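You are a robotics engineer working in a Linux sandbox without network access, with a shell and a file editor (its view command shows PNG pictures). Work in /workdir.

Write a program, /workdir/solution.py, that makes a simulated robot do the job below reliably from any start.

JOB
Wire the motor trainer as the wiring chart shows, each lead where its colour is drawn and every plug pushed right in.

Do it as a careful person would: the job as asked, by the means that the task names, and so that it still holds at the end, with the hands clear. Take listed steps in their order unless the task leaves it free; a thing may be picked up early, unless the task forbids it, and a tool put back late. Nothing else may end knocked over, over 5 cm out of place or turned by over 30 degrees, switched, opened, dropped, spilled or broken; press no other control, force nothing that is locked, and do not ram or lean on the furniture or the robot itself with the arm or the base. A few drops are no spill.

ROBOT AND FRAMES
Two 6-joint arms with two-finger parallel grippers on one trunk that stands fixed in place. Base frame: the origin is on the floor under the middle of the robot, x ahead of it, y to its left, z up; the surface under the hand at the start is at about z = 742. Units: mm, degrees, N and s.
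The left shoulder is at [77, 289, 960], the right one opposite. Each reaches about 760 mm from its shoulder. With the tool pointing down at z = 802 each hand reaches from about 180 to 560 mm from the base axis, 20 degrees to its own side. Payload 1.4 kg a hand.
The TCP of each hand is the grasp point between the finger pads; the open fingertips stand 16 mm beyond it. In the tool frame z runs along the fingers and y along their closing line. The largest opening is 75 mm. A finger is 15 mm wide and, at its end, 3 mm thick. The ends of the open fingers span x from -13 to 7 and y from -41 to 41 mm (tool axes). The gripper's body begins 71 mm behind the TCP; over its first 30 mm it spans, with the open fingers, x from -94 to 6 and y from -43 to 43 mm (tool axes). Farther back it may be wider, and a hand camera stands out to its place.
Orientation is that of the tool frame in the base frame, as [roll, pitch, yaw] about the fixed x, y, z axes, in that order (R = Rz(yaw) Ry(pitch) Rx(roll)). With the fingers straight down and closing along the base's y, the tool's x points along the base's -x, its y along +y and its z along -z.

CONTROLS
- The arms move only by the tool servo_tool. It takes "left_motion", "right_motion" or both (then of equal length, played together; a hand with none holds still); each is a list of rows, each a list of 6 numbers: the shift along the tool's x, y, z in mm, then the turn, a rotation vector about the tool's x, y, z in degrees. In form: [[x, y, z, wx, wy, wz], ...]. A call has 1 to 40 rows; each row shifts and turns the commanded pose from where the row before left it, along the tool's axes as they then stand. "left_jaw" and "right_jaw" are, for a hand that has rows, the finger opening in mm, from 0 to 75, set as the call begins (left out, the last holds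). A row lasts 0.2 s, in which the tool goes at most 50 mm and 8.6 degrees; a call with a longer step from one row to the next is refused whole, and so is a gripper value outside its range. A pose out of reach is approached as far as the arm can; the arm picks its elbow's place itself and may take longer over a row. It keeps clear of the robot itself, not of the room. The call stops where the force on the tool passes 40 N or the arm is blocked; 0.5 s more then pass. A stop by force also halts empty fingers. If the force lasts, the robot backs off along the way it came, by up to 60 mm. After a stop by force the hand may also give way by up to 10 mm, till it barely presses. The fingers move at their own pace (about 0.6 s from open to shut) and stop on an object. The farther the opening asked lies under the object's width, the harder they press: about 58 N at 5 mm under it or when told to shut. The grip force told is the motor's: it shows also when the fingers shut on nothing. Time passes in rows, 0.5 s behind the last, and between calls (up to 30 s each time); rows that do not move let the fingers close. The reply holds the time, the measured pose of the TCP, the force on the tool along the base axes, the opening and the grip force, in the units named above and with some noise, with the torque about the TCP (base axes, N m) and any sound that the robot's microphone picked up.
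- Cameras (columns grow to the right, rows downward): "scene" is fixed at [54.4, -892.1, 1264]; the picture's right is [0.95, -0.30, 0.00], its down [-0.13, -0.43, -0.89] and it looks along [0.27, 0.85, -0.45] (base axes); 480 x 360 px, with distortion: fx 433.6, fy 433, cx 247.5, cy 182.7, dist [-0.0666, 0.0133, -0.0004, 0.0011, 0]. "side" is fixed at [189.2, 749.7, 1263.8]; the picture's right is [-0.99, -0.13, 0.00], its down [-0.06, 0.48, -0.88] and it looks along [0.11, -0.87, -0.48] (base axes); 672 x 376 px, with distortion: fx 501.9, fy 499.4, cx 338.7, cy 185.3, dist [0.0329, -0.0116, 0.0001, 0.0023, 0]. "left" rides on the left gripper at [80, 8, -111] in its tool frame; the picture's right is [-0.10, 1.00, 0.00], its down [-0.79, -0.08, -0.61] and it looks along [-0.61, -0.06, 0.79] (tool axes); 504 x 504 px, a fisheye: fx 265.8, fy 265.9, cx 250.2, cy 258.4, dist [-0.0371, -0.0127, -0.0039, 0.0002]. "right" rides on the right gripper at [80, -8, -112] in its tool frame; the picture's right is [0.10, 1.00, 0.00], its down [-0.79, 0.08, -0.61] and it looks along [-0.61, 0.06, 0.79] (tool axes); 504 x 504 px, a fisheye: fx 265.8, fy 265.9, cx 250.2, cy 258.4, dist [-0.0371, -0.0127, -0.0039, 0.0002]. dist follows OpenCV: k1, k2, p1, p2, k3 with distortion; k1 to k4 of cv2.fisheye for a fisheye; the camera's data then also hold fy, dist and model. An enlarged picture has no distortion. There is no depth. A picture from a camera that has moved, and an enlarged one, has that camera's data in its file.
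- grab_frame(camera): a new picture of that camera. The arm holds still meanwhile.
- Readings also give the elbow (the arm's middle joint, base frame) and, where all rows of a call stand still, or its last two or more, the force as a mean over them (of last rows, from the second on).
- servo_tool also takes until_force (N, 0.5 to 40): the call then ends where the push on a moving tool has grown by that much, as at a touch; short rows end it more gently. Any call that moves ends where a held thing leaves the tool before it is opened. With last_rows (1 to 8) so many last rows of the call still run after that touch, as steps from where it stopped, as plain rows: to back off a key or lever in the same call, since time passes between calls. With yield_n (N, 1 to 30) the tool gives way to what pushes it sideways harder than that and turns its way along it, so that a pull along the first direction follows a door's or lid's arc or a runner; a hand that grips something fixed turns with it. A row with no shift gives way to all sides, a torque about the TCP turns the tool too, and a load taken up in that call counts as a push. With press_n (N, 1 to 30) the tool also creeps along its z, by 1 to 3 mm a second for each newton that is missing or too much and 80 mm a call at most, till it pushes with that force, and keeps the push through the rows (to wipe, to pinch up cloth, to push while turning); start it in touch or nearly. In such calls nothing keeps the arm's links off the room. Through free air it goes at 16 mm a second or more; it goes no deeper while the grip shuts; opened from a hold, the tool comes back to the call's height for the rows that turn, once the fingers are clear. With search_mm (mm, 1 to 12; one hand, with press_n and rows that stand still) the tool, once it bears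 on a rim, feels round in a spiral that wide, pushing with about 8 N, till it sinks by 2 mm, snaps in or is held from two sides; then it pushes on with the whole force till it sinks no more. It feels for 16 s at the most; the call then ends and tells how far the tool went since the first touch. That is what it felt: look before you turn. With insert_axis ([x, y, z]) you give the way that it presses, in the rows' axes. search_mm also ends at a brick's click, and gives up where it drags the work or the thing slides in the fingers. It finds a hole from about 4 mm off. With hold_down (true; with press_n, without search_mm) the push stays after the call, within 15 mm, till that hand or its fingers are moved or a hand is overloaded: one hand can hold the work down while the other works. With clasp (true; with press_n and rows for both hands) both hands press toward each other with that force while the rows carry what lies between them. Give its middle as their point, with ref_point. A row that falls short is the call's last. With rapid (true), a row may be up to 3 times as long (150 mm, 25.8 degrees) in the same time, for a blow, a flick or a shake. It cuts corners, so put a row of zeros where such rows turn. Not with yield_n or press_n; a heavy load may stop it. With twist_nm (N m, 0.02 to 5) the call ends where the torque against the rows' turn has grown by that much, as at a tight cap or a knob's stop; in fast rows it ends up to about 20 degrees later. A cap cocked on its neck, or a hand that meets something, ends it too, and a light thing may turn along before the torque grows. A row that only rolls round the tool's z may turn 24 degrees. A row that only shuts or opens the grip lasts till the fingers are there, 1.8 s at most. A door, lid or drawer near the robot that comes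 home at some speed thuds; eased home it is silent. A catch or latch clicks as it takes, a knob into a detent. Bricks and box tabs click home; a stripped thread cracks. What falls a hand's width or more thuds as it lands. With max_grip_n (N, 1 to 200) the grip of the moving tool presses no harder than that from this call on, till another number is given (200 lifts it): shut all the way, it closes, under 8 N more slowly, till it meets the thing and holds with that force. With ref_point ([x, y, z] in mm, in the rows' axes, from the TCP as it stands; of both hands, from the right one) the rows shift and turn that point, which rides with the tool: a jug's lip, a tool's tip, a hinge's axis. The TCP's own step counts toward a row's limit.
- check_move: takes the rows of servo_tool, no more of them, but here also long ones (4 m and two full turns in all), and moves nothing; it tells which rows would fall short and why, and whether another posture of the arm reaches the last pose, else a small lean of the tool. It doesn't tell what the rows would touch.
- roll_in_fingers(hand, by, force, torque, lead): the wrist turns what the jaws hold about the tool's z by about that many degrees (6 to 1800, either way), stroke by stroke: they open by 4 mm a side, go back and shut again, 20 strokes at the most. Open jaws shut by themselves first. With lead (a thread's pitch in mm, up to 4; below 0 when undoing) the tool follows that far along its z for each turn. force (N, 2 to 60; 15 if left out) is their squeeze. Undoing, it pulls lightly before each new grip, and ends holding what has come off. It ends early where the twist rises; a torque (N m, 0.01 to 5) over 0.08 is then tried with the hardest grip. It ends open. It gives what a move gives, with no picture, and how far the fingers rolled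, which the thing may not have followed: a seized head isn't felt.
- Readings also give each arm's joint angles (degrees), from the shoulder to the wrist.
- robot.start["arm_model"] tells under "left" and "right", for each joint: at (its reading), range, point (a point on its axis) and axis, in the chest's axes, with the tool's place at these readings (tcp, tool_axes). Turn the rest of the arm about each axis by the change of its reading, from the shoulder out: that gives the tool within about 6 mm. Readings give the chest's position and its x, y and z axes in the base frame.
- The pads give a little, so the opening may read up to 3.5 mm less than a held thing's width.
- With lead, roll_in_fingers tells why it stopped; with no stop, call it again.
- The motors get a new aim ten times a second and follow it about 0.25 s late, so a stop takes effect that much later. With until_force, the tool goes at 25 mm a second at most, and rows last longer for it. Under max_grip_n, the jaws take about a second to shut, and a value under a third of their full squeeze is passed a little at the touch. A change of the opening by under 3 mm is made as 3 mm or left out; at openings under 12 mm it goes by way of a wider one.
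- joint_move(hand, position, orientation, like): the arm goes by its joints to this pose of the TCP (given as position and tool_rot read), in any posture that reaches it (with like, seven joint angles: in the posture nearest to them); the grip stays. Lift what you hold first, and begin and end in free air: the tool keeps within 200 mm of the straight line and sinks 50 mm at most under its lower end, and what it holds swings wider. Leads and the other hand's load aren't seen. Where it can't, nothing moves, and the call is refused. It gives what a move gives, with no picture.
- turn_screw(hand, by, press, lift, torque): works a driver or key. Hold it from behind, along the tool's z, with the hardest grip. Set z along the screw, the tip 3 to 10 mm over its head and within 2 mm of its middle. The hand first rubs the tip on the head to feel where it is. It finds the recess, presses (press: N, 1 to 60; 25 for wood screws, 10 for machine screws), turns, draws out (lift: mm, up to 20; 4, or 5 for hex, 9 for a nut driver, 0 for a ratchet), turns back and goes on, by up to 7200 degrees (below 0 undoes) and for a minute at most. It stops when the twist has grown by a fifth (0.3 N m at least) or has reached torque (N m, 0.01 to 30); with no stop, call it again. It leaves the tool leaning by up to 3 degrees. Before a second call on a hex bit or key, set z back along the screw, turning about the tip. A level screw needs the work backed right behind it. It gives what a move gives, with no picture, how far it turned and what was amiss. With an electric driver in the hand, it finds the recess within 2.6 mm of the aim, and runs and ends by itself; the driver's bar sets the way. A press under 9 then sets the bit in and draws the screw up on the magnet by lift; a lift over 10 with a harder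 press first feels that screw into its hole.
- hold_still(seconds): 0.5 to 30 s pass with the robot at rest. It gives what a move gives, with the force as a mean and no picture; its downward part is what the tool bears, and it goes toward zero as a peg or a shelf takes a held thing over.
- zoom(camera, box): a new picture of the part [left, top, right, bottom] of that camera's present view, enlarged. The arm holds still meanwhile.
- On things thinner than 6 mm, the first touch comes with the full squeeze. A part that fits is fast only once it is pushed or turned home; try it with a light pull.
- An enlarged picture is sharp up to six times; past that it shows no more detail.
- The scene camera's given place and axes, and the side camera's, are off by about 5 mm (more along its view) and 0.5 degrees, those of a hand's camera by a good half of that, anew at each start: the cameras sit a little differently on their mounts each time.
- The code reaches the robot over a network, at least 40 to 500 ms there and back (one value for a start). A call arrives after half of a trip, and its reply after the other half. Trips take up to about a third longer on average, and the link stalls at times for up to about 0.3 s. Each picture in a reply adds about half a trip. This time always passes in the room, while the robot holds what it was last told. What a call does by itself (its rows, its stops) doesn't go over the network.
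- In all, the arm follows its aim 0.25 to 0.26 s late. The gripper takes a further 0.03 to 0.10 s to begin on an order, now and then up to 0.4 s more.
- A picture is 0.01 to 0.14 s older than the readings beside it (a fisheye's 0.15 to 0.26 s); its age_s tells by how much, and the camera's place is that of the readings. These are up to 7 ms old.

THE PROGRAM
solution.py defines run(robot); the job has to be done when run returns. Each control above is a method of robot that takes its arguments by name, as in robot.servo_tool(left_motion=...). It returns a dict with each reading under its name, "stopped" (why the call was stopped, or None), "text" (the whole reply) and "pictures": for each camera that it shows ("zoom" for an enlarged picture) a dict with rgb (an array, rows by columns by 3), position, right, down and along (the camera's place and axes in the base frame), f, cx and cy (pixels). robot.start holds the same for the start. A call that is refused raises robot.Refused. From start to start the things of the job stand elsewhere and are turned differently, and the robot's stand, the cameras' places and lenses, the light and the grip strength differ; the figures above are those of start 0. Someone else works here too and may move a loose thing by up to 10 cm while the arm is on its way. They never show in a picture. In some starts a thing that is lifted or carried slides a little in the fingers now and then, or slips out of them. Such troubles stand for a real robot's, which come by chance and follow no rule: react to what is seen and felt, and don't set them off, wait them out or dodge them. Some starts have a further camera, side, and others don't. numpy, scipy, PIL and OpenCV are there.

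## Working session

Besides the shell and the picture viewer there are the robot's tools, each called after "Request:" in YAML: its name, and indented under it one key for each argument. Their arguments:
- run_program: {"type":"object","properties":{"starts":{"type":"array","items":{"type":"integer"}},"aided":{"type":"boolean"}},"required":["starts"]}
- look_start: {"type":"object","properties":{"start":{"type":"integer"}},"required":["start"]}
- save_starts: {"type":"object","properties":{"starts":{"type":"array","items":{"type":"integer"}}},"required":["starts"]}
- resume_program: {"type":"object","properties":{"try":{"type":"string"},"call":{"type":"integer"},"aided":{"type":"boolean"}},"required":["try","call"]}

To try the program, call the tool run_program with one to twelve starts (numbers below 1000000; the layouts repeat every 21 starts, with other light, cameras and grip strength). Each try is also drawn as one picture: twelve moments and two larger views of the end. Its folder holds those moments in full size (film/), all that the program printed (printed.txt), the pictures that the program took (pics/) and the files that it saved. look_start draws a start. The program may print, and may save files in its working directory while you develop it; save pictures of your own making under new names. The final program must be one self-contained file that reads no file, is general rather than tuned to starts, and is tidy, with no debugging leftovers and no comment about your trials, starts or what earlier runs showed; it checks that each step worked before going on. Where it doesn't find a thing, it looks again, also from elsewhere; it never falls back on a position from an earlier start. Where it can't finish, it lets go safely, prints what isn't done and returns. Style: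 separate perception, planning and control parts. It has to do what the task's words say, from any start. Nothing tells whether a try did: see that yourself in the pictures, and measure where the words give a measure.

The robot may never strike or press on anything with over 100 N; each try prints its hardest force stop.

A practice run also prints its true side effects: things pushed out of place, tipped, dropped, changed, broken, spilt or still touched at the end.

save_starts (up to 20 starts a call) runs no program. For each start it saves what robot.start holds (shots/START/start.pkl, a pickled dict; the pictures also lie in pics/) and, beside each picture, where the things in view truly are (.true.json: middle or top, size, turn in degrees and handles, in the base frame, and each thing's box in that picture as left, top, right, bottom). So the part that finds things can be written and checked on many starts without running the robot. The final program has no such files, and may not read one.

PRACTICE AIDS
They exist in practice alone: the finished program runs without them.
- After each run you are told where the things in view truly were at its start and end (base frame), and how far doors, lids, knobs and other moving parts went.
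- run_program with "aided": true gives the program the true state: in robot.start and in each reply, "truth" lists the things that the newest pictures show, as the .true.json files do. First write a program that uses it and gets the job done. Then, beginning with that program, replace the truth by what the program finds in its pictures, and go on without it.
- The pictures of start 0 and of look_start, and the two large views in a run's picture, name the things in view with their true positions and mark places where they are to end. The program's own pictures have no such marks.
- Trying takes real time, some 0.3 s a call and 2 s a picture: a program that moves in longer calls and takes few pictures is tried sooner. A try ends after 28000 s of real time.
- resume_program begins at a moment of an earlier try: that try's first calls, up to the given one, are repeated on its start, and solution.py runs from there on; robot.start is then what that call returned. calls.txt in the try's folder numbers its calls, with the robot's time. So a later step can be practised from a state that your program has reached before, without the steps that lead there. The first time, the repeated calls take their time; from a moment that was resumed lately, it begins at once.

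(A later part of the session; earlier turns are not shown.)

```bash
cd /workdir; cat src/z_job.py
```

```text
# ---------------------------------------------------------------------------------------------
# The job
# ---------------------------------------------------------------------------------------------

class Job(Bench):
    """Wires lead after lead, then checks the whole panel and mends what is amiss."""

    def __init__(self, robot):
        super().__init__(robot)
        self.proud = {}   # the rise of the plugs that are in their sockets but not home
        self.grasps = []  # the poses in which the present plug was tried in vain
        self.shifts = 0   # how often it was laid down anew
        self.regrips = {socket: [] for socket in range(len(SOCKETS))}  # the ways faced to unplug a plug
        self.drawn = set()  # the leads that were to be drawn into the open by their seated end
        self.fast = set()   # those with a plug that holds too fast to be pulled out
        self.setbacks = 0

    def errand(self, name, colour, sockets, trail):
        """The errand for the socket that is nearest to a hand's side and in its reach, or None."""
        for socket in sorted(sockets, key=lambda socket: HANDS[name] * SOCKETS[socket, 0]):
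            errand = Errand(colour, socket, self.tether(colour), trail)
            errand.swing = plan_swing(self.room, name, errand)
            if errand.swing is not None:
                return errand
        return None

    def plug_in(self, colour):
        """Takes one loose plug of a colour to a socket, or first to where it can be handled."""
        plugs = self.find_plugs(colour, (0, 35, -35)[self.setbacks % 3])
        if not plugs:
            raise OutOfSight(f"no loose {colour} plug is in sight")
        drawable = self.tether(colour) is not None and colour not in self.fast
        if drawable and colour not in self.drawn and self.lies_under(plugs[0], colour):
            raise OutOfReach(f"the {colour} plug lies under another lead")
        names, plans = self.hands_for(plugs[0][:3, 3]), []
        for name, handicap in zip(names, (0, 3)):
            if all(plan.grasp.cost > 6 for plan in plans):
                plans += self.plan_picks(name, plugs, colour, handicap)
        if all(plan.grasp.cost > (7 if colour in self.fast else 12) + 4 * self.shifts for plan in plans):
            if (self.shift(names, plugs, colour, 6 if drawable or colour in self.fast else 10 + 8 * self.shifts)
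                    or (not drawable and self.drag(names[0], plugs, colour))):
                return
            if not plans or (drawable and not self.shifts):
                self.shifts += 1
                raise OutOfReach(f"the {colour} plug can't be reached")
        plan = min(plans, key=lambda plan: plan.cost)
        note("  grasp", plan.hand, plan.plug[:3, 3], "jaw", plan.grasp.jaw, "swing", plan.grasp.swing, "cost", plan.grasp.cost, "facing", azimuth(plan.grasp.pose[:3, 1]) - 90)  #dev
        hand = self.use(plan.hand)
        self.grasps.append(plan.grasp.pose)
        hand.pick(plan.grasp, plan.plug, colour)
        checkpoint(self, "picked", colour)  #dev
        if plan.errand.tether is None and any(
                self.room.elbow_room(plug[:3, 3]) < 45 or not any(plug is other.plug for other in plans)
                for plug in plugs if plug is not plan.plug):
            hand.tow(plan.errand, self.other_plugs(colour))
        self.seat(hand, plan.errand)

    def plan_picks(self, name, plugs, colour, handicap):
        """A hand's ways to take some plugs. The one in the tighter spot is better taken first."""
        plans = []
        for plug in plugs:
            errand = self.errand(name, colour, self.open_sockets(colour), apply(plug, [0, 0, -60]))
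            grasp = errand and plan_grasp(self.room, name, plug, errand, self.grasps)
            if grasp:
                cost = handicap + grasp.cost + min(self.room.elbow_room(plug[:3, 3]), 110) / 6
                plans.append(Pick(name, plug, grasp, errand, cost))
        return plans

    def shift(self, names, plugs, colour, most_cost):
        """Lays one of some awkwardly lying plugs down anew; tells whether there was a fair way to."""
        for name, plug in itertools.product(names, plugs):
            plan = plan_shift(self.room, name, plug, self.tether(colour), self.other_plugs(colour), self.grasps)
            if plan and plan[0].cost < most_cost:
                hand, (grasp, T) = self.use(name), plan
                note("TURN", name, grasp.swing, grasp.cost, "to", T[:3, 3])  #dev
                self.grasps.append(grasp.pose)
                self.shifts += 1
                hand.pick(grasp, plug, colour)
                hand.lay_down(T, self.tether(colour))
                self.last_seen[colour] = [T @ held_plug(grasp.swing)]
                return True
        return False

    def drag(self, name, plugs, colour):
        """Draws a lead into the open by its cable; tells whether there was a way to."""
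        hand = self.use(name)
        picture = hand.look(apply(plugs[0], [0, 0, -60]))
        stretches = [stretch for plug in plugs if picture
                     for stretch in trace_cable(picture, plug, colour)[3:-1:2]]
        dump("cable", picture, stretches)  #dev
        grasp = plan_cable_grasp(self.room, name, stretches, self.grasps)
        T = plan_resting(self.room, name, self.tether(colour), self.other_plugs(colour))
        if grasp is None or T is None:
            return False
        note("DRAG", grasp.pose[:3, 3], grasp.swing, grasp.cost, "to", T[:3, 3])  #dev
        self.grasps.append(grasp.pose)
        self.shifts += 1
        hand.drag_cable(grasp, T, self.tether(colour))
        self.last_seen[colour] = [T]
        return True

    def seat(self, hand, errand):
        """Swings the held plug pin-down, finds its socket with it and pushes it in."""
        tried, misses, pivots = [], 0, 0
        while misses < 2 and pivots < 4:
            if plan_facing(self.room, hand.hand, errand, hand.plug) is None:
                hand.pivot(errand)
            facing = hand.present(errand, tried)
            if facing is None:
                pivots += 1
                continue
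            checkpoint(self, "present", errand.colour, errand.socket)  #dev
            mouth = hand.find_socket(errand, facing)
            if mouth is not None and self.drive_home(hand, mouth, errand):
                self.grasps, self.shifts = [], 0
                return
            if mouth is None or errand.retries:
                tried.append(facing)
            misses += mouth is None
            errand.retries += 1
        raise Setback("the pin doesn't find its socket")

    def drive_home(self, hand, mouth, errand):
        """Pushes a plug in and tells whether it was left there. One that doesn't snap in is lifted out again."""
        socket, colour = errand.socket, errand.colour
        self.room.plugged[socket], self.proud[socket] = colour, 3.0
        hand.push_home(mouth, PUSHES[:5 + errand.retries])
        if not hand.snapped and errand.retries < 4:
            note("UNPLUG")  #dev
            self.pull_out(hand, mouth, socket)
            return False
        hand.let_go()
        rise, shows = hand.inspect(hand.picture(), socket, colour)
        note("  SEATED", colour, socket, "snap", hand.snapped, "rise", rise, shows, true_rise(self.room.socket(socket)))  #dev
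        if hand.snapped and (rise is None or rise < HOME_TOLERANCE):
            del self.proud[socket]
        hand.withdraw()
        return True

    def pull_out(self, hand, mouth, socket):
        self.proud[socket] = 3.0
        if not hand.pull_out(mouth):
            self.fast.add(self.room.plugged[socket])
            raise Setback("the plug doesn't come out")
        del self.room.plugged[socket], self.proud[socket]

    def unplug(self, socket):
        """Takes a plug out of its socket; gives the hand that holds it and the errand to seat it again."""
        colour = self.room.plugged.pop(socket)
        try:
            errands = {name: self.errand(name, colour, [socket],
                                         apply(self.calibration.panel, [-300 * HANDS[name], 0, 0]))
                       for name in self.hands_for(self.room.socket(socket))}
            name = next((name for name in errands if errands[name]), None)
            if name is None:
                raise Setback("the socket is out of reach")
            hand, errand = self.use(name), errands[name]
            mouth = hand.take_standing(errand, self.proud.get(socket, 0.0), self.regrips[socket])
        finally:
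            self.room.plugged[socket] = colour
        hand.origin = plan_resting(self.room, name, errand.tether, self.other_plugs(colour))
        self.pull_out(hand, mouth, socket)
        return hand, errand

    def reseat(self, socket):
        """Seats a plug anew that stands out of its socket, as it does with a cable caught under it."""
        note("REPIVOT")  #dev
        hand, errand = self.unplug(socket)
        errand.retries = len(self.regrips[socket])
        self.seat(hand, errand)

    def draw_out(self, colour):
        """Unplugs a lead's seated end, tows its loose end into the open, and seats the first one again."""
        socket, = set(self.wiring[colour]) & set(self.room.plugged)
        self.drawn.add(colour)
        hand, errand = self.unplug(socket)
        self.last_seen[colour] = []
        hand.tow(errand, self.other_plugs(colour))
        self.seat(hand, errand)

    def check(self, expected):
        """Brings what is known of some sockets up to date with what the pictures show."""
        for socket, rise in self.review(expected).items():
            self.room.plugged.pop(socket, None)
            self.proud.pop(socket, None)
            if rise is not None:
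                self.room.plugged[socket] = expected[socket]
                if rise > HOME_TOLERANCE:
                    self.proud[socket] = rise

    def attempt(self, step, *arguments, colour=None):
        """Runs a step. After a setback it empties the hands and gives the setback."""
        try:
            step(*arguments)
        except (Setback, ValueError, cv2.error) as trouble:
            self.setbacks += 1
            setback(self, trouble)  #dev
            for hand in self.hands.values():
                hand.empty(self.tether(colour))
            return trouble
        return None

    def mend(self, sockets):
        """Seats anew those plugs in doubt that a look from several sides doesn't show to be home."""
        doubtful = {socket: self.room.plugged[socket] for socket in sockets if socket in self.proud}
        self.attempt(self.check, doubtful)
        for socket, colour in doubtful.items():
            if socket in self.proud:
                self.attempt(self.reseat, socket, colour=colour)

    def wire_lead(self, colour):
        """Seats a lead's plugs. A second plug that can't be had where it lies is drawn into the open."""
        failures = 0
        for _ in range(7):
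            sockets = self.open_sockets(colour)
            if not sockets:
                return
            checkpoint(self, "plug", colour)  #dev
            trouble = self.attempt(self.plug_in, colour, colour=colour)
            failures = failures + 1 if trouble else 0
            if isinstance(trouble, OutOfSight):
                self.attempt(self.check, dict.fromkeys(sockets, colour))
            stuck = isinstance(trouble, OutOfReach) or failures > 1
            if stuck and colour not in self.fast and len(sockets) == len(self.open_sockets(colour)) == 1:
                checkpoint(self, "draw", colour)  #dev
                self.attempt(self.draw_out, colour)
                failures, sockets = 0, self.wiring[colour]
            self.mend(sockets)

    def wire(self):
        for _ in range(4):
            for colour in self.wiring:
                self.wire_lead(colour)
            checkpoint(self, "review")  #dev
            self.attempt(self.check, dict(self.room.plugged))
            if not self.undone():
                return
            self.mend(self.proud)

    def fault(self, socket):
        """What is amiss with a socket's plug, or None."""
        if socket not in self.room.plugged:
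            return "is not in"
        if socket in self.proud:
            return "is not pushed right into"
        return "can't be seen in" if socket in self.unseen else None

    def undone(self):
        if not self.wiring:
            return ["the chart wasn't read, and nothing is wired"]
        return [f"the {colour} plug {self.fault(socket)} {SOCKET_NAMES[socket]}"
                for colour, sockets in self.wiring.items() for socket in sockets if self.fault(socket)]


def run(robot):
    job = Job(robot)
    for _ in range(2):
        if not job.wiring or not all(hand.sightings for hand in job.hands.values()):
            job.attempt(job.survey)
    job.wire()
    for hand in job.hands.values():
        job.attempt(hand.park)
    note("GIVEUP", job.undone()) if job.undone() else note("DONE")  #dev
    for fault in job.undone():
        print("Not done:", fault)
```

```bash
cd /workdir; cat src/y_search.py; cat src/d_plugs.py
```

```text
# ---------------------------------------------------------------------------------------------
# Control: looking round
# ---------------------------------------------------------------------------------------------

class Bench:
    """The two hands, and what they have found out about the things before them."""

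    def __init__(self, robot):
        self.calibration = Calibration(robot.start)
        self.room = Room(self.calibration)
        self.hands = {name: Hand(robot, self.room, name) for name in HANDS}
        self.wiring = {}
        self.last_seen = {colour: [] for colour in PLUG_TINTS}
        self.vain_searches = dict.fromkeys(PLUG_TINTS, 0)
        self.unseen = set()  # the sockets whose plugs didn't show when they were last looked for

    def use(self, name):
        """A hand to work with, the other one being out of the way."""
        for other in self.hands.values():
            if other.hand != name:
                other.park()
        return self.hands[name]

    def hands_for(self, place):
        """The hands' names, the one on that side of the trainer first."""
        return sorted(HANDS, key=lambda name: -HANDS[name] * (place[1] - self.calibration.panel[1, 3]))

    def open_sockets(self, colour):
        return [socket for socket in self.wiring[colour] if socket not in self.room.plugged]

    def tether(self, colour):
        """The place of a lead's seated plug, or None."""
        seated = [socket for socket in self.wiring.get(colour, []) if socket in self.room.plugged]
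        return self.room.socket(seated[0]) if seated else None

    def other_plugs(self, colour):
        """The loose plugs of the other leads, as they were last seen."""
        return [plug for other in self.wiring if other != colour and self.open_sockets(other)
                for plug in self.last_seen[other]]

    def survey(self):
        for hand in self.hands.values():
            hand.go(parking_pose(hand.hand), jaw=75)
        for name in HANDS:
            self.calibrate(self.use(name))
            if not self.wiring:
                self.study_chart(self.hands[name])
        if not self.wiring:
            raise Setback("the chart can't be read")

    def calibrate(self, hand):
        """Finds the panel, and views it from several sides to learn how the hand truly stands."""
        side = HANDS[hand.hand]
        for x, y in ((430, 30), (380, 60), (480, 0), (400, -30), (350, 90), (500, 90)):
            if not hand.sightings:
                target = np.array([x, y * side, PANEL_Z])
                hand.go(viewpoint(self.calibration, hand.hand, target, -25 * side, 42, 340))
                hand.view()
        if not hand.sightings:
            raise Setback("the trainer isn't in view")
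        for turn, steepness, x in ((0, 30, 30), (-55, 22, 70), (-50, 50, 40), (45, 35, 30)):
            target = apply(self.calibration.panel, [-x * side, -20, 0])
            hand.look(target, facing=outward(hand.hand, target) + turn * side, steepness=steepness, distance=240)

    def study_chart(self, hand):
        for facing, distance in ((-15, 330), (10, 380), (-30, 360)):
            picture = hand.look(self.room.chart_pose()[:3, 3], facing=facing * HANDS[hand.hand],
                                steepness=68, distance=distance)
            reading = picture and read_chart(picture, self.room.chart_pose())
            if reading:
                self.wiring, chart = reading
                self.room.chart = inverse(self.calibration.bench) @ chart
                return

    def scan(self, picture, colour, around):
        """What looks like loose plugs of a colour round a place on the table or on the panel."""
        panel, tether = self.calibration.panel, self.tether(colour)
        corners = np.array(list(itertools.product((-1, 1), (-1, 1), (0, 1))))
        if around[2] > PANEL_Z - 5:
            level, bears, hidden = PANEL_Z, self.room.over_panel, []
        else:
            level, bears = TABLE_Z, self.room.on_table
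            hidden = [np.array(list(itertools.product(*np.transpose(Room.MOUNT)))),
                      apply(panel, corners * [*(PANEL_HALF + 2), -50])]
        hidden += [apply(panel, SOCKETS[socket] + corners * [6, 6, 34])
                   for socket, seated in self.room.plugged.items() if seated == colour]
        found = find_lying_plugs(picture, colour, np.r_[around[:2], level + PLUG_RADIUS], 220, hidden)
        note("  scan", colour, [(round(score, 2), plug[:2, 3].round(), round(azimuth(plug[:3, 2]))) for score, plug in found[:4]])  #dev
        return [plug for score, plug in found if score > 0.6 and bears(plug[:3, 3])
                and (tether is None or norm(plug[:3, 3] - tether) < LEAD_LENGTH)][:3]

    def places_to_search(self, colour):
        side, tether = -1 if SOCKETS[self.wiring[colour], 0].mean() < -30 else 1, self.tether(colour)
        places = [apply(self.calibration.panel, [sign * x, y, TABLE_Z - PANEL_Z]) for sign in (side, -side)
                  for x, y in ((260, -20), (260, 130), (260, -130), (90, 150), (90, -150), (400, 0))]
        places[6:6] = [apply(self.calibration.panel, [x, 0, 0]) for x in (60 * side, -60 * side)]
        return ([plug[:3, 3] for plug in self.last_seen[colour][:1]]
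                + [place for place in places if tether is None or norm(place - tether) < LEAD_LENGTH + 30])

    def sight_plugs(self, place, colour, turn):
        """Fits to what looks like loose plugs of a colour round a place, best first."""
        hand = self.use(self.hands_for(place)[0])
        wide, fits = hand.look(place, facing=outward(hand.hand, place) + turn), []
        if wide is None:
            return []
        for other in self.wiring:
            if other != colour and self.open_sockets(other) and not self.room.over_panel(place):
                self.last_seen[other] = self.scan(wide, other, place)[:2] or self.last_seen[other]
        for rough in self.scan(wide, colour, place):
            if sum(fit.body > SURE_FIT for fit in fits) < len(self.open_sockets(colour)):
                fits.append(refine_lying_plug(hand.close_up(wide, rough[:3, 3], 40), rough, colour))
        note("  fits", colour, [(f.plug[:3, 3].round(), round(azimuth(f.plug[:3, 2])), round(pitch_of(f.plug)), round(f.body, 2)) for f in fits])  #dev
        return sorted(fits, key=lambda fit: -fit.body)

    def find_plugs(self, colour, turn):
        """Looks round for the loose plugs of a colour; turn varies the side from which it looks.

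        A doubtful one counts if it is seen in the same pose from another side. After each search
        in vain less of it has to show, as its own cable may lie across it.
        """
        least = max(0.38, 0.58 - 0.1 * self.vain_searches[colour])
        for place in self.places_to_search(colour):
            fits = self.sight_plugs(place, colour, turn)
            earlier = [fit for fit in fits if fit.body > least - 0.13]
            if earlier and earlier[0].body <= SURE_FIT:
                fits = self.sight_plugs(earlier[0].plug[:3, 3], colour, turn + (45 if turn <= 0 else -45))
            else:
                earlier = []
            plugs = [fit.plug for fit in fits
                     if fit.body > SURE_FIT or any(fit.confirms(other, least) for other in earlier)]
            if plugs:
                self.last_seen[colour] = plugs
                return plugs
        self.vain_searches[colour] += 1
        return []

    def lies_under(self, plug, colour):
        """Whether a loose lead lies across a plug or its cable, and would be carried off with it."""
        behind = apply(plug, [0, 0, -45])
        others = [other for other in self.wiring if other != "black" and len(self.open_sockets(other)) == 2
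                  and any(norm(seen[:3, 3] - behind) < 200 for seen in self.last_seen[other])]
        hand = self.use(self.hands_for(behind)[0])
        wide = hand.look(behind) if others else None
        if wide is None:
            return False
        close = hand.close_up(wide, behind, 75)
        dump("crossed", close, plug, colour, others)  #dev
        return is_crossed(close, plug, colour, others)

    def review(self, expected):
        """Looks for plugs of the expected colours in sockets, from other sides where a doubt is left.

        Gives each plug's rise, or None where there is none. A socket that can't be judged is left out.
        """
        views, doubtful = {socket: [] for socket in expected}, set(expected)
        self.unseen |= doubtful
        for name, turn in (("right", 0), ("left", 0), ("left", -60), ("right", -60), ("right", 40), ("left", 40)):
            sockets = [socket for socket in doubtful if SOCKETS[socket, 0] * HANDS[name] < 0]
            if not sockets:
                continue
            hand, target = self.use(name), apply(self.calibration.panel, SOCKETS[sockets].mean(0))
            wide = hand.look(target, facing=outward(name, target) + turn * HANDS[name], steepness=42, distance=260)
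            for socket in sockets if wide and wide.fixed else []:
                rise, shows = hand.inspect(wide, socket, expected[socket])
                views[socket].append((rise, shows))
                if shows or rise is not None:
                    self.unseen.discard(socket)
                if rise is not None and abs(rise) < SURELY_HOME:
                    views[socket] = views[socket][-1:]
                    doubtful.remove(socket)
        expected and note("REVIEW", {s: v for s, v in views.items() if s in doubtful})  #dev
        verdicts = {}
        for socket, seen in views.items():
            rises = [rise for rise, _ in seen if rise is not None]
            if rises:
                verdicts[socket] = np.median(rises)
            elif len(seen) > 1 and not any(shows for _, shows in seen):
                verdicts[socket] = None
        return verdicts


# ---------------------------------------------------------------------------------------------
# Perception: plugs. A plug's frame lies in the middle of its body, with z toward the pin's tip.
# ---------------------------------------------------------------------------------------------

TIP = np.array([0.0, 0.0, 31.0])
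BODY_PROFILE = np.array([(15, 5.6), (14.5, 6.08), (-14, 6.08), (-15, 5.05)])  # z, radius
PIN_PROFILE = np.array([(31, 1.0), (30, 2.0), (15, 2.0)])
RING = np.array([heading(a) for a in np.arange(0, 360, 7.5)])

# Shares of red, green and blue once the grey sockets are balanced to neutral.
PLUG_TINTS = {"red": (0.62, 0.20, 0.18), "black": (0.34, 0.335, 0.325), "yellow": (0.48, 0.40, 0.12),
              "green": (0.23, 0.50, 0.27), "blue": (0.18, 0.29, 0.53), "orange": (0.56, 0.305, 0.135)}
GREY_SOCKETS = [2, 3, 5, 7, 8, 9, 10, 11]


def socket_grey(picture, camera):
    """The colours that a picture shows on the grey sockets."""
    spots = np.array([SOCKETS[s] + 6 * heading(a) for s in GREY_SOCKETS for a in range(0, 360, 45)])
    pixels = picture.project(spots, camera)
    return sample(picture.rgb, pixels)[picture.shows(pixels) & clear_of_fingers(apply(inverse(camera), spots))]


def likeness(balanced, colour):
    """From 0 to 1, how much each pixel looks like a lead of that colour."""
    balanced = np.nan_to_num(balanced)
    light = balanced.sum(-1)
    if colour == "black":
        off = norm(balanced - light[..., None] * PLUG_TINTS[colour])
        return np.clip((0.078 - off) / 0.038, 0, 1) * np.clip((1.9 - light) / 0.4, 0, 1)
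    off = norm(balanced / (light[..., None] + 0.01) - PLUG_TINTS[colour])
    alike = np.clip((0.12 - off) / 0.06, 0, 1) * np.clip((light - 0.5) / 0.3, 0, 1)
    for other, tint in PLUG_TINTS.items():
        if other != colour:
            alike *= off < norm(balanced / (light[..., None] + 0.01) - tint) + 0.01
    return alike


def lying_plug(centre, direction, pitch=0.0):
    return pose(rot_z(direction) @ rot_y(90 + pitch), centre)


def pitch_of(plug): return np.degrees(np.arcsin(-plug[2, 2]))  #dev
def plug_along(centre, axis):
    return lying_plug(centre, azimuth(axis), atan2(-axis[2], norm(axis[:2])))


def plug_templates():
    """For each direction of the pin, weights for maps of thick colour, colour and glint."""
    cells = plane_grid(34, 34, 1.0)
    for direction in np.arange(0, 360, 7.5):
        along, across = cells @ heading(direction), np.abs(cells @ heading(direction + 90))

        def zone(back, front, inner, outer):
            inside = (along >= back) & (along <= front) & (across >= inner) & (across <= outer)
            return np.float32(inside / inside.sum())

        body = zone(-15, 14, 0, 5) - 0.7 * zone(-14, 14, 10, 15) - 0.5 * zone(-32, -23, 0, 9)
        ends = 0.25 * zone(-28, -17, 0, 1.5) - 0.5 * zone(18, 29, 0, 7)
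        yield direction, np.dstack([body, ends, 0.3 * zone(18, 28, 0, 1.5)]) / 1.2


PLUG_TEMPLATES = list(plug_templates())


def find_lying_plugs(picture, colour, around, reach, hidden):
    """Plugs that lie on the level of a point, best first, each with a score of up to about 1.

    hidden lists the corners of convex things that are not to be searched.
    """
    grid = plane_grid(reach, reach, 1.0) + around
    pixels = picture.project(grid)
    usable = np.uint8(picture.shows(pixels) & clear_of_fingers(apply(inverse(picture.pose), grid)))
    eye = picture.pose[:3, 3]
    for corners in hidden:
        shadow = eye + (corners - eye) * ((around[2] - eye[2]) / np.minimum(corners[:, 2:] - eye[2], -20))
        cv2.fillConvexPoly(usable, cv2.convexHull(np.int32(shadow[:, :2] - around[:2] + reach)), 0)
    balanced = np.float32(np.nan_to_num(sample(picture.rgb, pixels)) / picture.neutral)
    alike = np.float32(likeness(cv2.GaussianBlur(balanced, (0, 0), 0.8), colour))
    disc = cv2.getStructuringElement(cv2.MORPH_ELLIPSE, (7, 7))
    thick = cv2.morphologyEx(cv2.blur(alike, (3, 3)), cv2.MORPH_OPEN, disc)
    light = balanced.min(-1)
    glint = np.clip((light - cv2.morphologyEx(light, cv2.MORPH_OPEN, np.ones((9, 9)))) / 0.25, 0, 1)
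    maps = np.pad(np.dstack([thick, alike, glint]), ((34, 33), (34, 33), (0, 0)), "edge")
    middles = (cv2.blur(thick, (9, 9)) > 0.6) & (cv2.blur(thick, (31, 31)) < 0.72)
    middles &= cv2.erode(usable, disc, iterations=2) > 0
    found = []
    for left, top, width, height, _ in cv2.connectedComponentsWithStats(np.uint8(middles))[2][1:]:
        patch = maps[top:top + height + 67, left:left + width + 67]
        scores = np.array([cv2.matchTemplate(patch, template, cv2.TM_CCORR) for _, template in PLUG_TEMPLATES])
        scores *= middles[top:top + height, left:left + width]
        places = grid[top:top + height, left:left + width]
        while scores.max() > 0.5:
            turn, row, column = np.unravel_index(scores.argmax(), scores.shape)
            found.append((float(scores.max()), lying_plug(places[row, column], PLUG_TEMPLATES[turn][0])))
            scores[:, norm(places - places[row, column]) < 22] = 0
    return sorted(found, key=lambda entry: -entry[0])


def outline(picture, plug, profile, spacing):
< truncated lines 283-290 >
    return (np.stack([np.interp(at, length, points[hull, i]) for i in range(3)], 1),
            edge[:, ::-1] * [1, -1], np.float32(pixels[hull]))


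def plug_edges(picture, plug, colour, reach, rear):
    """Looks across a plug's expected outline, from its tip back to z = rear, for the true one."""
    scale = picture.focal[0] / norm(plug[:3, 3] - picture.pose[:3, 3])
    body, body_normals, hull = outline(picture, plug, BODY_PROFILE, 0.5 * scale)
    pin, pin_normals, _ = outline(picture, plug, PIN_PROFILE, 0.4 * scale)
    keep = body[:, 2] >= min(rear, body[:, 2].max())
    shown = np.array([cv2.pointPolygonTest(hull, tuple(pixel), True) < -0.7 * scale
                      for pixel in picture.project(apply(plug, pin))])
    points, normals = np.r_[body[keep], pin[shown]], np.r_[body_normals[keep], pin_normals[shown]]
    on_body = np.arange(len(points)) < keep.sum()
    pixels, step = picture.project(apply(plug, points)), 0.5
    span, pad = max(2.0, reach * scale), max(6, round(1.4 * scale / step))
    across = step * np.arange(-round(span / step) - pad, round(span / step) + pad + 1)
    smooth = cv2.GaussianBlur(picture.rgb, (0, 0), 1.0) / np.float32(picture.neutral)
    profile = np.nan_to_num(sample(smooth, pixels[:, None] + across[:, None] * normals[:, None]))

    def at(values, offset):
        return values[:, pad + offset:values.shape[1] - pad + offset]

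    change = norm(at(profile, 2) - at(profile, -2)) / 0.08
    alike = likeness(profile, colour)
    leaves = np.clip(0.3 + at(alike, -pad) - at(alike, pad), 0, 1)
    strength = np.tanh(change) * np.where(on_body[:, None], leaves, 0.7 - 0.5 * at(alike, -pad))
    rows, last = np.arange(len(points)), change.shape[1] - 2
    near = np.exp(-0.5 * (across[pad:-pad] / span) ** 2)
    best = np.clip((strength * near * (1 + 0.2 * change)).argmax(1), 1, last)
    for _ in range(3):
        best = np.clip(best + np.argmax([change[rows, best + k] for k in (-1, 0, 1)], 0) - 1, 1, last)
    offset = across[pad + best] + step * peak_offset(change, best)
    return points, normals / scale, pixels + offset[:, None] * normals, strength[rows, best], on_body


SURE_FIT = 0.8


@dataclass
class Fit:
    """A plug's fitted pose, the shares found of its body's and its pin's outline, and how unlikely it is."""
    plug: np.ndarray
    body: float
    pin: float
    surprise: float

    def confirms(self, other, least):
        """Whether this fit and one from another side agree on a plug, and show at least a share of it."""
        between = inverse(self.plug) @ other.plug
        return self.body + other.body > 2 * least and norm(between[:3, 3]) < 10 and between[2, 2] > cos(30)


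def fit_plug(pictures, expected, colour, spread, start=None, rear=-16.0, reaches=(2.5, 1.5, 0.8, 0.5, 0.4)):
    """Fits a plug's outline to pictures.

    spread says how far the plug may be from the expected pose: along x, y, z and about x, y.
    """
    x = np.zeros(5) if start is None else pose_step(inverse(expected) @ start)[:5]
    prior = 1 / np.square(spread)
    for reach in reaches:
        edges = [plug_edges(picture, expected @ step_pose(np.r_[x, 0]), colour, reach, rear)
                 for picture in pictures]

        def gaps(x):
            moved = expected @ step_pose(np.r_[x, 0])
            return np.concatenate([((picture.project(apply(moved, points)) - seen) * normals).sum(1)
                                   for picture, (points, normals, seen, _, _) in zip(pictures, edges)])

        weight, on_body = (np.concatenate([edge[i] for edge in edges]) for i in (3, 4))
        for _ in range(4):
            gap = gaps(x)
            trust = weight / (1 + (gap / (0.25 * reach)) ** 2) / (0.6 * reach) ** 2 / len(pictures)
            J = np.array([gaps(x + d) - gap for d in np.eye(5) * 0.01]).T / 0.01
            x = x - np.linalg.solve(J.T * trust @ J + np.diag(prior), J.T @ (trust * gap) + prior * x)
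    found = (np.abs(gaps(x)) < 0.25) & (weight > 0.2)
    plug = expected @ step_pose(np.r_[x, 0])
    show("fit", pictures, plug, edges, found)  #dev
    return Fit(plug, found[on_body].mean(), found[~on_body].sum() / max(1, (~on_body).sum()), prior @ x ** 2)


def outline_contrast(picture, alike, plug, rear):
    """How much more a plug's body looks like its colour just inside its outline than outside."""
    scale = picture.focal[0] / norm(plug[:3, 3] - picture.pose[:3, 3])
    points, normals, _ = outline(picture, plug, BODY_PROFILE, scale)
    keep = points[:, 2] >= min(rear, points[:, 2].max())
    pixels, step = picture.project(apply(plug, points[keep])), 1.2 * scale * normals[keep]
    return np.nan_to_num(sample(alike, pixels - step) - sample(alike, pixels + step)).mean()


def likeness_map(picture, colour):
    alike = likeness(cv2.GaussianBlur(picture.rgb, (0, 0), 1.0) / picture.neutral, colour)
    return cv2.GaussianBlur(np.float32(alike), (0, 0), 3.0)


def presence(picture, plug, colour):
    """How much of a plug's body shows its colour."""
    spots = [[x, y, z] for x, y in 2.5 * RING[::12, :2] for z in range(-10, 11, 4)]
    return likeness(sample(picture.rgb, picture.project(apply(plug, spots))) / picture.neutral, colour).mean()


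def cable_at_tip(picture, plug, colour):
    """How much more of the lead's colour shows where the pin should be than behind the plug."""
    pixels = picture.project(apply(plug, np.outer([20, 23, 26, -20, -23, -26], UP)))
    alike = likeness(sample(picture.rgb, pixels) / picture.neutral, colour)
    return alike[:3].mean() - alike[3:].mean()


def resting_plug(eye, flat, pitch):
    """A plug on the table, with its rear end held up, that looks from an eye like one that lies flat."""
    lift = max(15 * sin(pitch) + PLUG_RADIUS * cos(pitch), 30 * sin(pitch) + 2) - PLUG_RADIUS
    sight = unit(flat[:3, 3] - eye)
    sinking = sight * sin(pitch) / -sight[2]
    along = sinking @ flat[:3, 2]
    axis = sinking + flat[:3, 2] * (np.sqrt(max(0.0, 1 - sinking @ sinking + along ** 2)) - along)
    return plug_along(flat[:3, 3] + sight * lift / sight[2], axis)


def refine_lying_plug(picture, rough, colour):
    """Fits a plug found on the table to a close picture, trying both ways round and several slopes."""
    alike, fits = likeness_map(picture, colour), []
    for reverse, pitch in itertools.product((0, 180), (0, 12, 24, 36, 48, 60)):
        flats = [lying_plug(rough[:3, 3], azimuth(rough[:3, 2]) + reverse + turn) @ pose(np.eye(3), [0, y, z])
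                 for turn in (-16, -8, 0, 8, 16) for y in (-2, 0, 2) for z in (-3, 0, 3)]
        plug = max((resting_plug(picture.pose[:3, 3], flat, pitch) for flat in flats),
                   key=lambda plug: outline_contrast(picture, alike, plug, -16))
        fit = fit_plug([picture], plug, colour, [1.5, 3, 3, 8, 4], reaches=(2, 1.2, 0.8, 0.5))
        fit.surprise += pitch / 10 + reverse / 90 + 12 * max(0.0, cable_at_tip(picture, fit.plug, colour))
        fits.append(fit)
    note("    pitches", [(round(pitch_of(f.plug)), round(f.body, 2), round(f.pin, 2)) for f in fits])  #dev
    return max(fits, key=lambda fit: fit.body + fit.pin / 4 - fit.surprise / 50)


def trace_cable(picture, plug, colour):
    """Follows a lying plug's cable over the table; gives the poses of plugs that would lie along it."""
    alike = np.float32(likeness(picture.rgb / picture.neutral, colour))
    place, way, poses = np.r_[apply(plug, [0, 0, -28])[:2], TABLE_Z + 4], azimuth(-plug[:3, 2]), []
    for _ in range(24):
        ways = way + np.arange(-40, 41, 4)
        rays = place + np.arange(3, 16)[:, None, None] * np.array([heading(way) for way in ways])
        scores = np.nan_to_num(sample(alike, picture.project(rays))).mean(0)
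        if scores.max() < 0.3:
            break
        way = np.average(ways, weights=np.maximum(0, scores - 0.7 * scores.max()))
        place = place + 7 * heading(way)
        poses.append(lying_plug(np.r_[place[:2], TABLE_Z + PLUG_RADIUS], way + 180))
    return poses


def is_crossed(picture, plug, colour, others):
    """Whether a lead of another colour passes over a lying plug or over the near part of its cable."""
    stretches = [(plug, np.arange(-30, 14))] + [(T, np.arange(0, 8)) for T in trace_cable(picture, plug, colour)]
    spots = np.concatenate([[apply(T, np.outer(np.arange(-2.5, 3, 0.5), [0, 1, 0]) + z * UP) for z in along]
                            for T, along in stretches])
    balanced = sample(picture.rgb, picture.project(spots)) / picture.neutral
    covered = likeness(balanced, colour).mean(1) < 0.25
    note("  crossed", len(stretches), [(other, round(float((covered * likeness(balanced, other).mean(1)).max()), 2)) for other in others])  #dev
    return any((covered & (likeness(balanced, other).mean(1) > 0.4)).any() for other in others)


def find_plug_near(picture, plug, colour):
    """A fit to a loose plug that lies near a known pose."""
    alike = likeness_map(picture, colour)
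    shifts = [np.array([x, y, 0.0]) for x in range(-9, 10, 3) for y in range(-9, 10, 3)]
    shift = max(shifts, key=lambda shift: outline_contrast(picture, alike, shifted(plug, shift), -16)
                - norm(shift) / 100)
    fits = [fit_plug([picture], start, colour, [2, 3, 1.5, 5, 4], reaches=(4, 2.5, 1.5, 0.8, 0.5))
            for start in (plug, shifted(plug, shift))]
    return fits[1] if fits[1].body > fits[0].body + 0.08 else fits[0]


PINCH = np.array([2.0, 0.0, 12.0])  # where a plug's axis passes between the pads, in the tool frame
PINCH_BEHIND_MIDDLE = 8.0


def held_plug(swing, slide=0.0):
    """A plug's pose in the tool frame: swung from the fingers' line toward the camera."""
    R = rot_y(swing)
    return pose(R, PINCH + (PINCH_BEHIND_MIDDLE + slide) * R[:, 2])


def swing_of(plug):
    return atan2(plug[0, 2], plug[2, 2])


def slide_of(plug):
    """How much farther out of the fingers than usual a held plug sits."""
    return -apply(inverse(plug), PINCH)[2] - PINCH_BEHIND_MIDDLE


def end_support(picture, plugs):
    """For each pose of a held plug, how clearly its tip and the rim of its rear face show."""
    smooth = cv2.GaussianBlur(picture.rgb, (0, 0), 1.2)
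    rim = BODY_PROFILE[-1, 0] * UP + BODY_PROFILE[-1, 1] * RING[np.arange(-5, 6)]
    support = []
    for plug in plugs:
        pin, normals, _ = outline(picture, plug, PIN_PROFILE, 2.0)
        at_tip = pin[:, 2] >= min(TIP[2] - 1.05, pin[:, 2].max())
        pixels, normals = picture.project(apply(plug, pin[at_tip])), normals[at_tip]
        across, along = (norm(sample(smooth, pixels + 1.5 * d) - sample(smooth, pixels - 1.5 * d))
                         for d in (normals, normals[:, ::-1] * [1, -1]))
        pixels = picture.project(apply(plug, rim))
        bevel, face = (sample(smooth, pixels + [0, d]).sum(-1) for d in (-2, 2))
        support.append([np.tanh(np.maximum(across - along, 0) / 14).mean(),
                        np.tanh((bevel - face) / (bevel + 30) / 0.12).mean()])
    return np.nan_to_num(support)


def out_of_fingers(picture, plug):
    """The z from which on a held plug shows beyond the fingertips."""
    eye, corner = apply(inverse(plug), [picture.pose[:3, 3], [7, 0, 16]])
    return np.clip(corner[2] + corner[0] * (corner[2] - eye[2]) / max(eye[0] - corner[0], 20) + 2, 2, 11)


def fit_held_plug(pictures, alike, colour, swing):
    """A fit to a held plug, from a guess at its swing, and the support that its ends give it.

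    The body's front is found first; the swing about it is then told by the plug's two ends, as
    print or a cable can spoil either of them.
    """
    picture = pictures[-1]
    plugs = [shifted(held_plug(swing, slide), [0, y, 0]) for slide in np.arange(-17, 11, 1.5) for y in (-1, 0, 1)]
    plug = max(plugs, key=lambda plug: outline_contrast(picture, alike, plug, out_of_fingers(picture, plug)))
    fit = fit_plug(pictures, plug, colour, [4, 1.5, 3, 3, 10], rear=out_of_fingers(picture, plug))
    front = pose(np.eye(3), [PLUG_RADIUS, 0, BODY_PROFILE[1, 0]])
    for turns in (np.arange(-14, 14, 0.5), np.arange(-3, 3, 0.25)):
        plugs = [fit.plug @ front @ pose(rot_y(turn), np.zeros(3)) @ inverse(front) for turn in turns]
        support = np.max([end_support(picture, plugs) for picture in pictures], 0)
        best = cv2.GaussianBlur(support.sum(1), (1, 5), 1.0)[:, 0].argmax()
        fit = fit_plug(pictures, plugs[best], colour, [3, 1, 3, 2, 0.2], rear=out_of_fingers(picture, plugs[best]),
                       reaches=(0.8, 0.5, 0.4))
    note("    held", swing, swing_of(fit.plug), apply(inverse(fit.plug), PINCH), round(fit.body, 2), support[best].round(2))  #dev
    return fit, support[best]


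def find_held_plug(pictures, colour):
    """The pose of a plug in the hand and how sure it is, from 0 to 1, by pictures posed in the tool frame."""
    alike = likeness_map(pictures[-1], colour)
    fits = [fit_held_plug(pictures, alike, colour, swing) for swing in range(-20, 61, 16)]
    fit, (tip, rim) = max(fits, key=lambda pair: 3 * pair[0].body + pair[1].sum()
                          - (apply(inverse(pair[0].plug), PINCH)[0] / 10) ** 2)
    rim_shows = np.clip((38 - swing_of(fit.plug)) / 10, 0, 1)
    return fit.plug, min(fit.body, (tip + rim) / (1 + 0.5 * rim_shows))


SURELY_HOME, HOME_TOLERANCE = 1.0, 1.5  # a plug's rise, as one picture and as several measure it


def standing_plug(socket, rise=0.0):
    """A plug's pose in the panel frame, short of home by rise."""
    return pose(rot_x(180), SOCKETS[socket] + (TIP[2] - PIN_LENGTH + rise) * UP)


def ring_offset(picture, socket):
    """How far from its place a socket's ring shows, beside the plug that stands in it."""
    rays = RING[RING @ heading(azimuth(picture.pose[:3, 3] - SOCKETS[socket])) > -0.6]
    shifts, smooth = plane_grid(3, 3, 0.25).reshape(-1, 3), cv2.GaussianBlur(picture.rgb, (0, 0), 1.2)
    inside, outside = (sample(smooth, picture.project(SOCKETS[socket] + shifts[:, None] + radius * rays)).sum(-1)
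                       for radius in (SOCKET_RADIUS - 0.35, SOCKET_RADIUS + 0.35))
    darker = np.nan_to_num(np.tanh((outside - inside) / (outside + 1) / 0.2)).mean(1)
    return shifts[np.argmax(darker - norm(shifts) / 60)]


def measure_rise(picture, socket, colour):
    """How far a plug stands out of its socket, in a picture posed in the panel frame, or None."""
    alike, home = likeness_map(picture, colour), shifted(standing_plug(socket), ring_offset(picture, socket))
    plug = max((shifted(home, rise * UP) for rise in np.arange(0, 14, 1.0)),
               key=lambda plug: outline_contrast(picture, alike, plug, -16))
    fits = [fit_plug([picture], start, colour, [0.2, 0.2, 3, 1, 1], reaches=(1.5, 0.8, 0.5))
            for start in (home, plug)]
    fit = min(fits, key=lambda fit: (fit.plug[2, 3] - home[2, 3]) / 100 - fit.body)
    rise = fit.plug[2, 3] - home[2, 3]
    note("    rise", socket, colour, rise, fit.body, presence(picture, fit.plug, colour))  #dev
    return rise if fit.body > 0.55 and presence(picture, fit.plug, colour) > 0.4 else None
```

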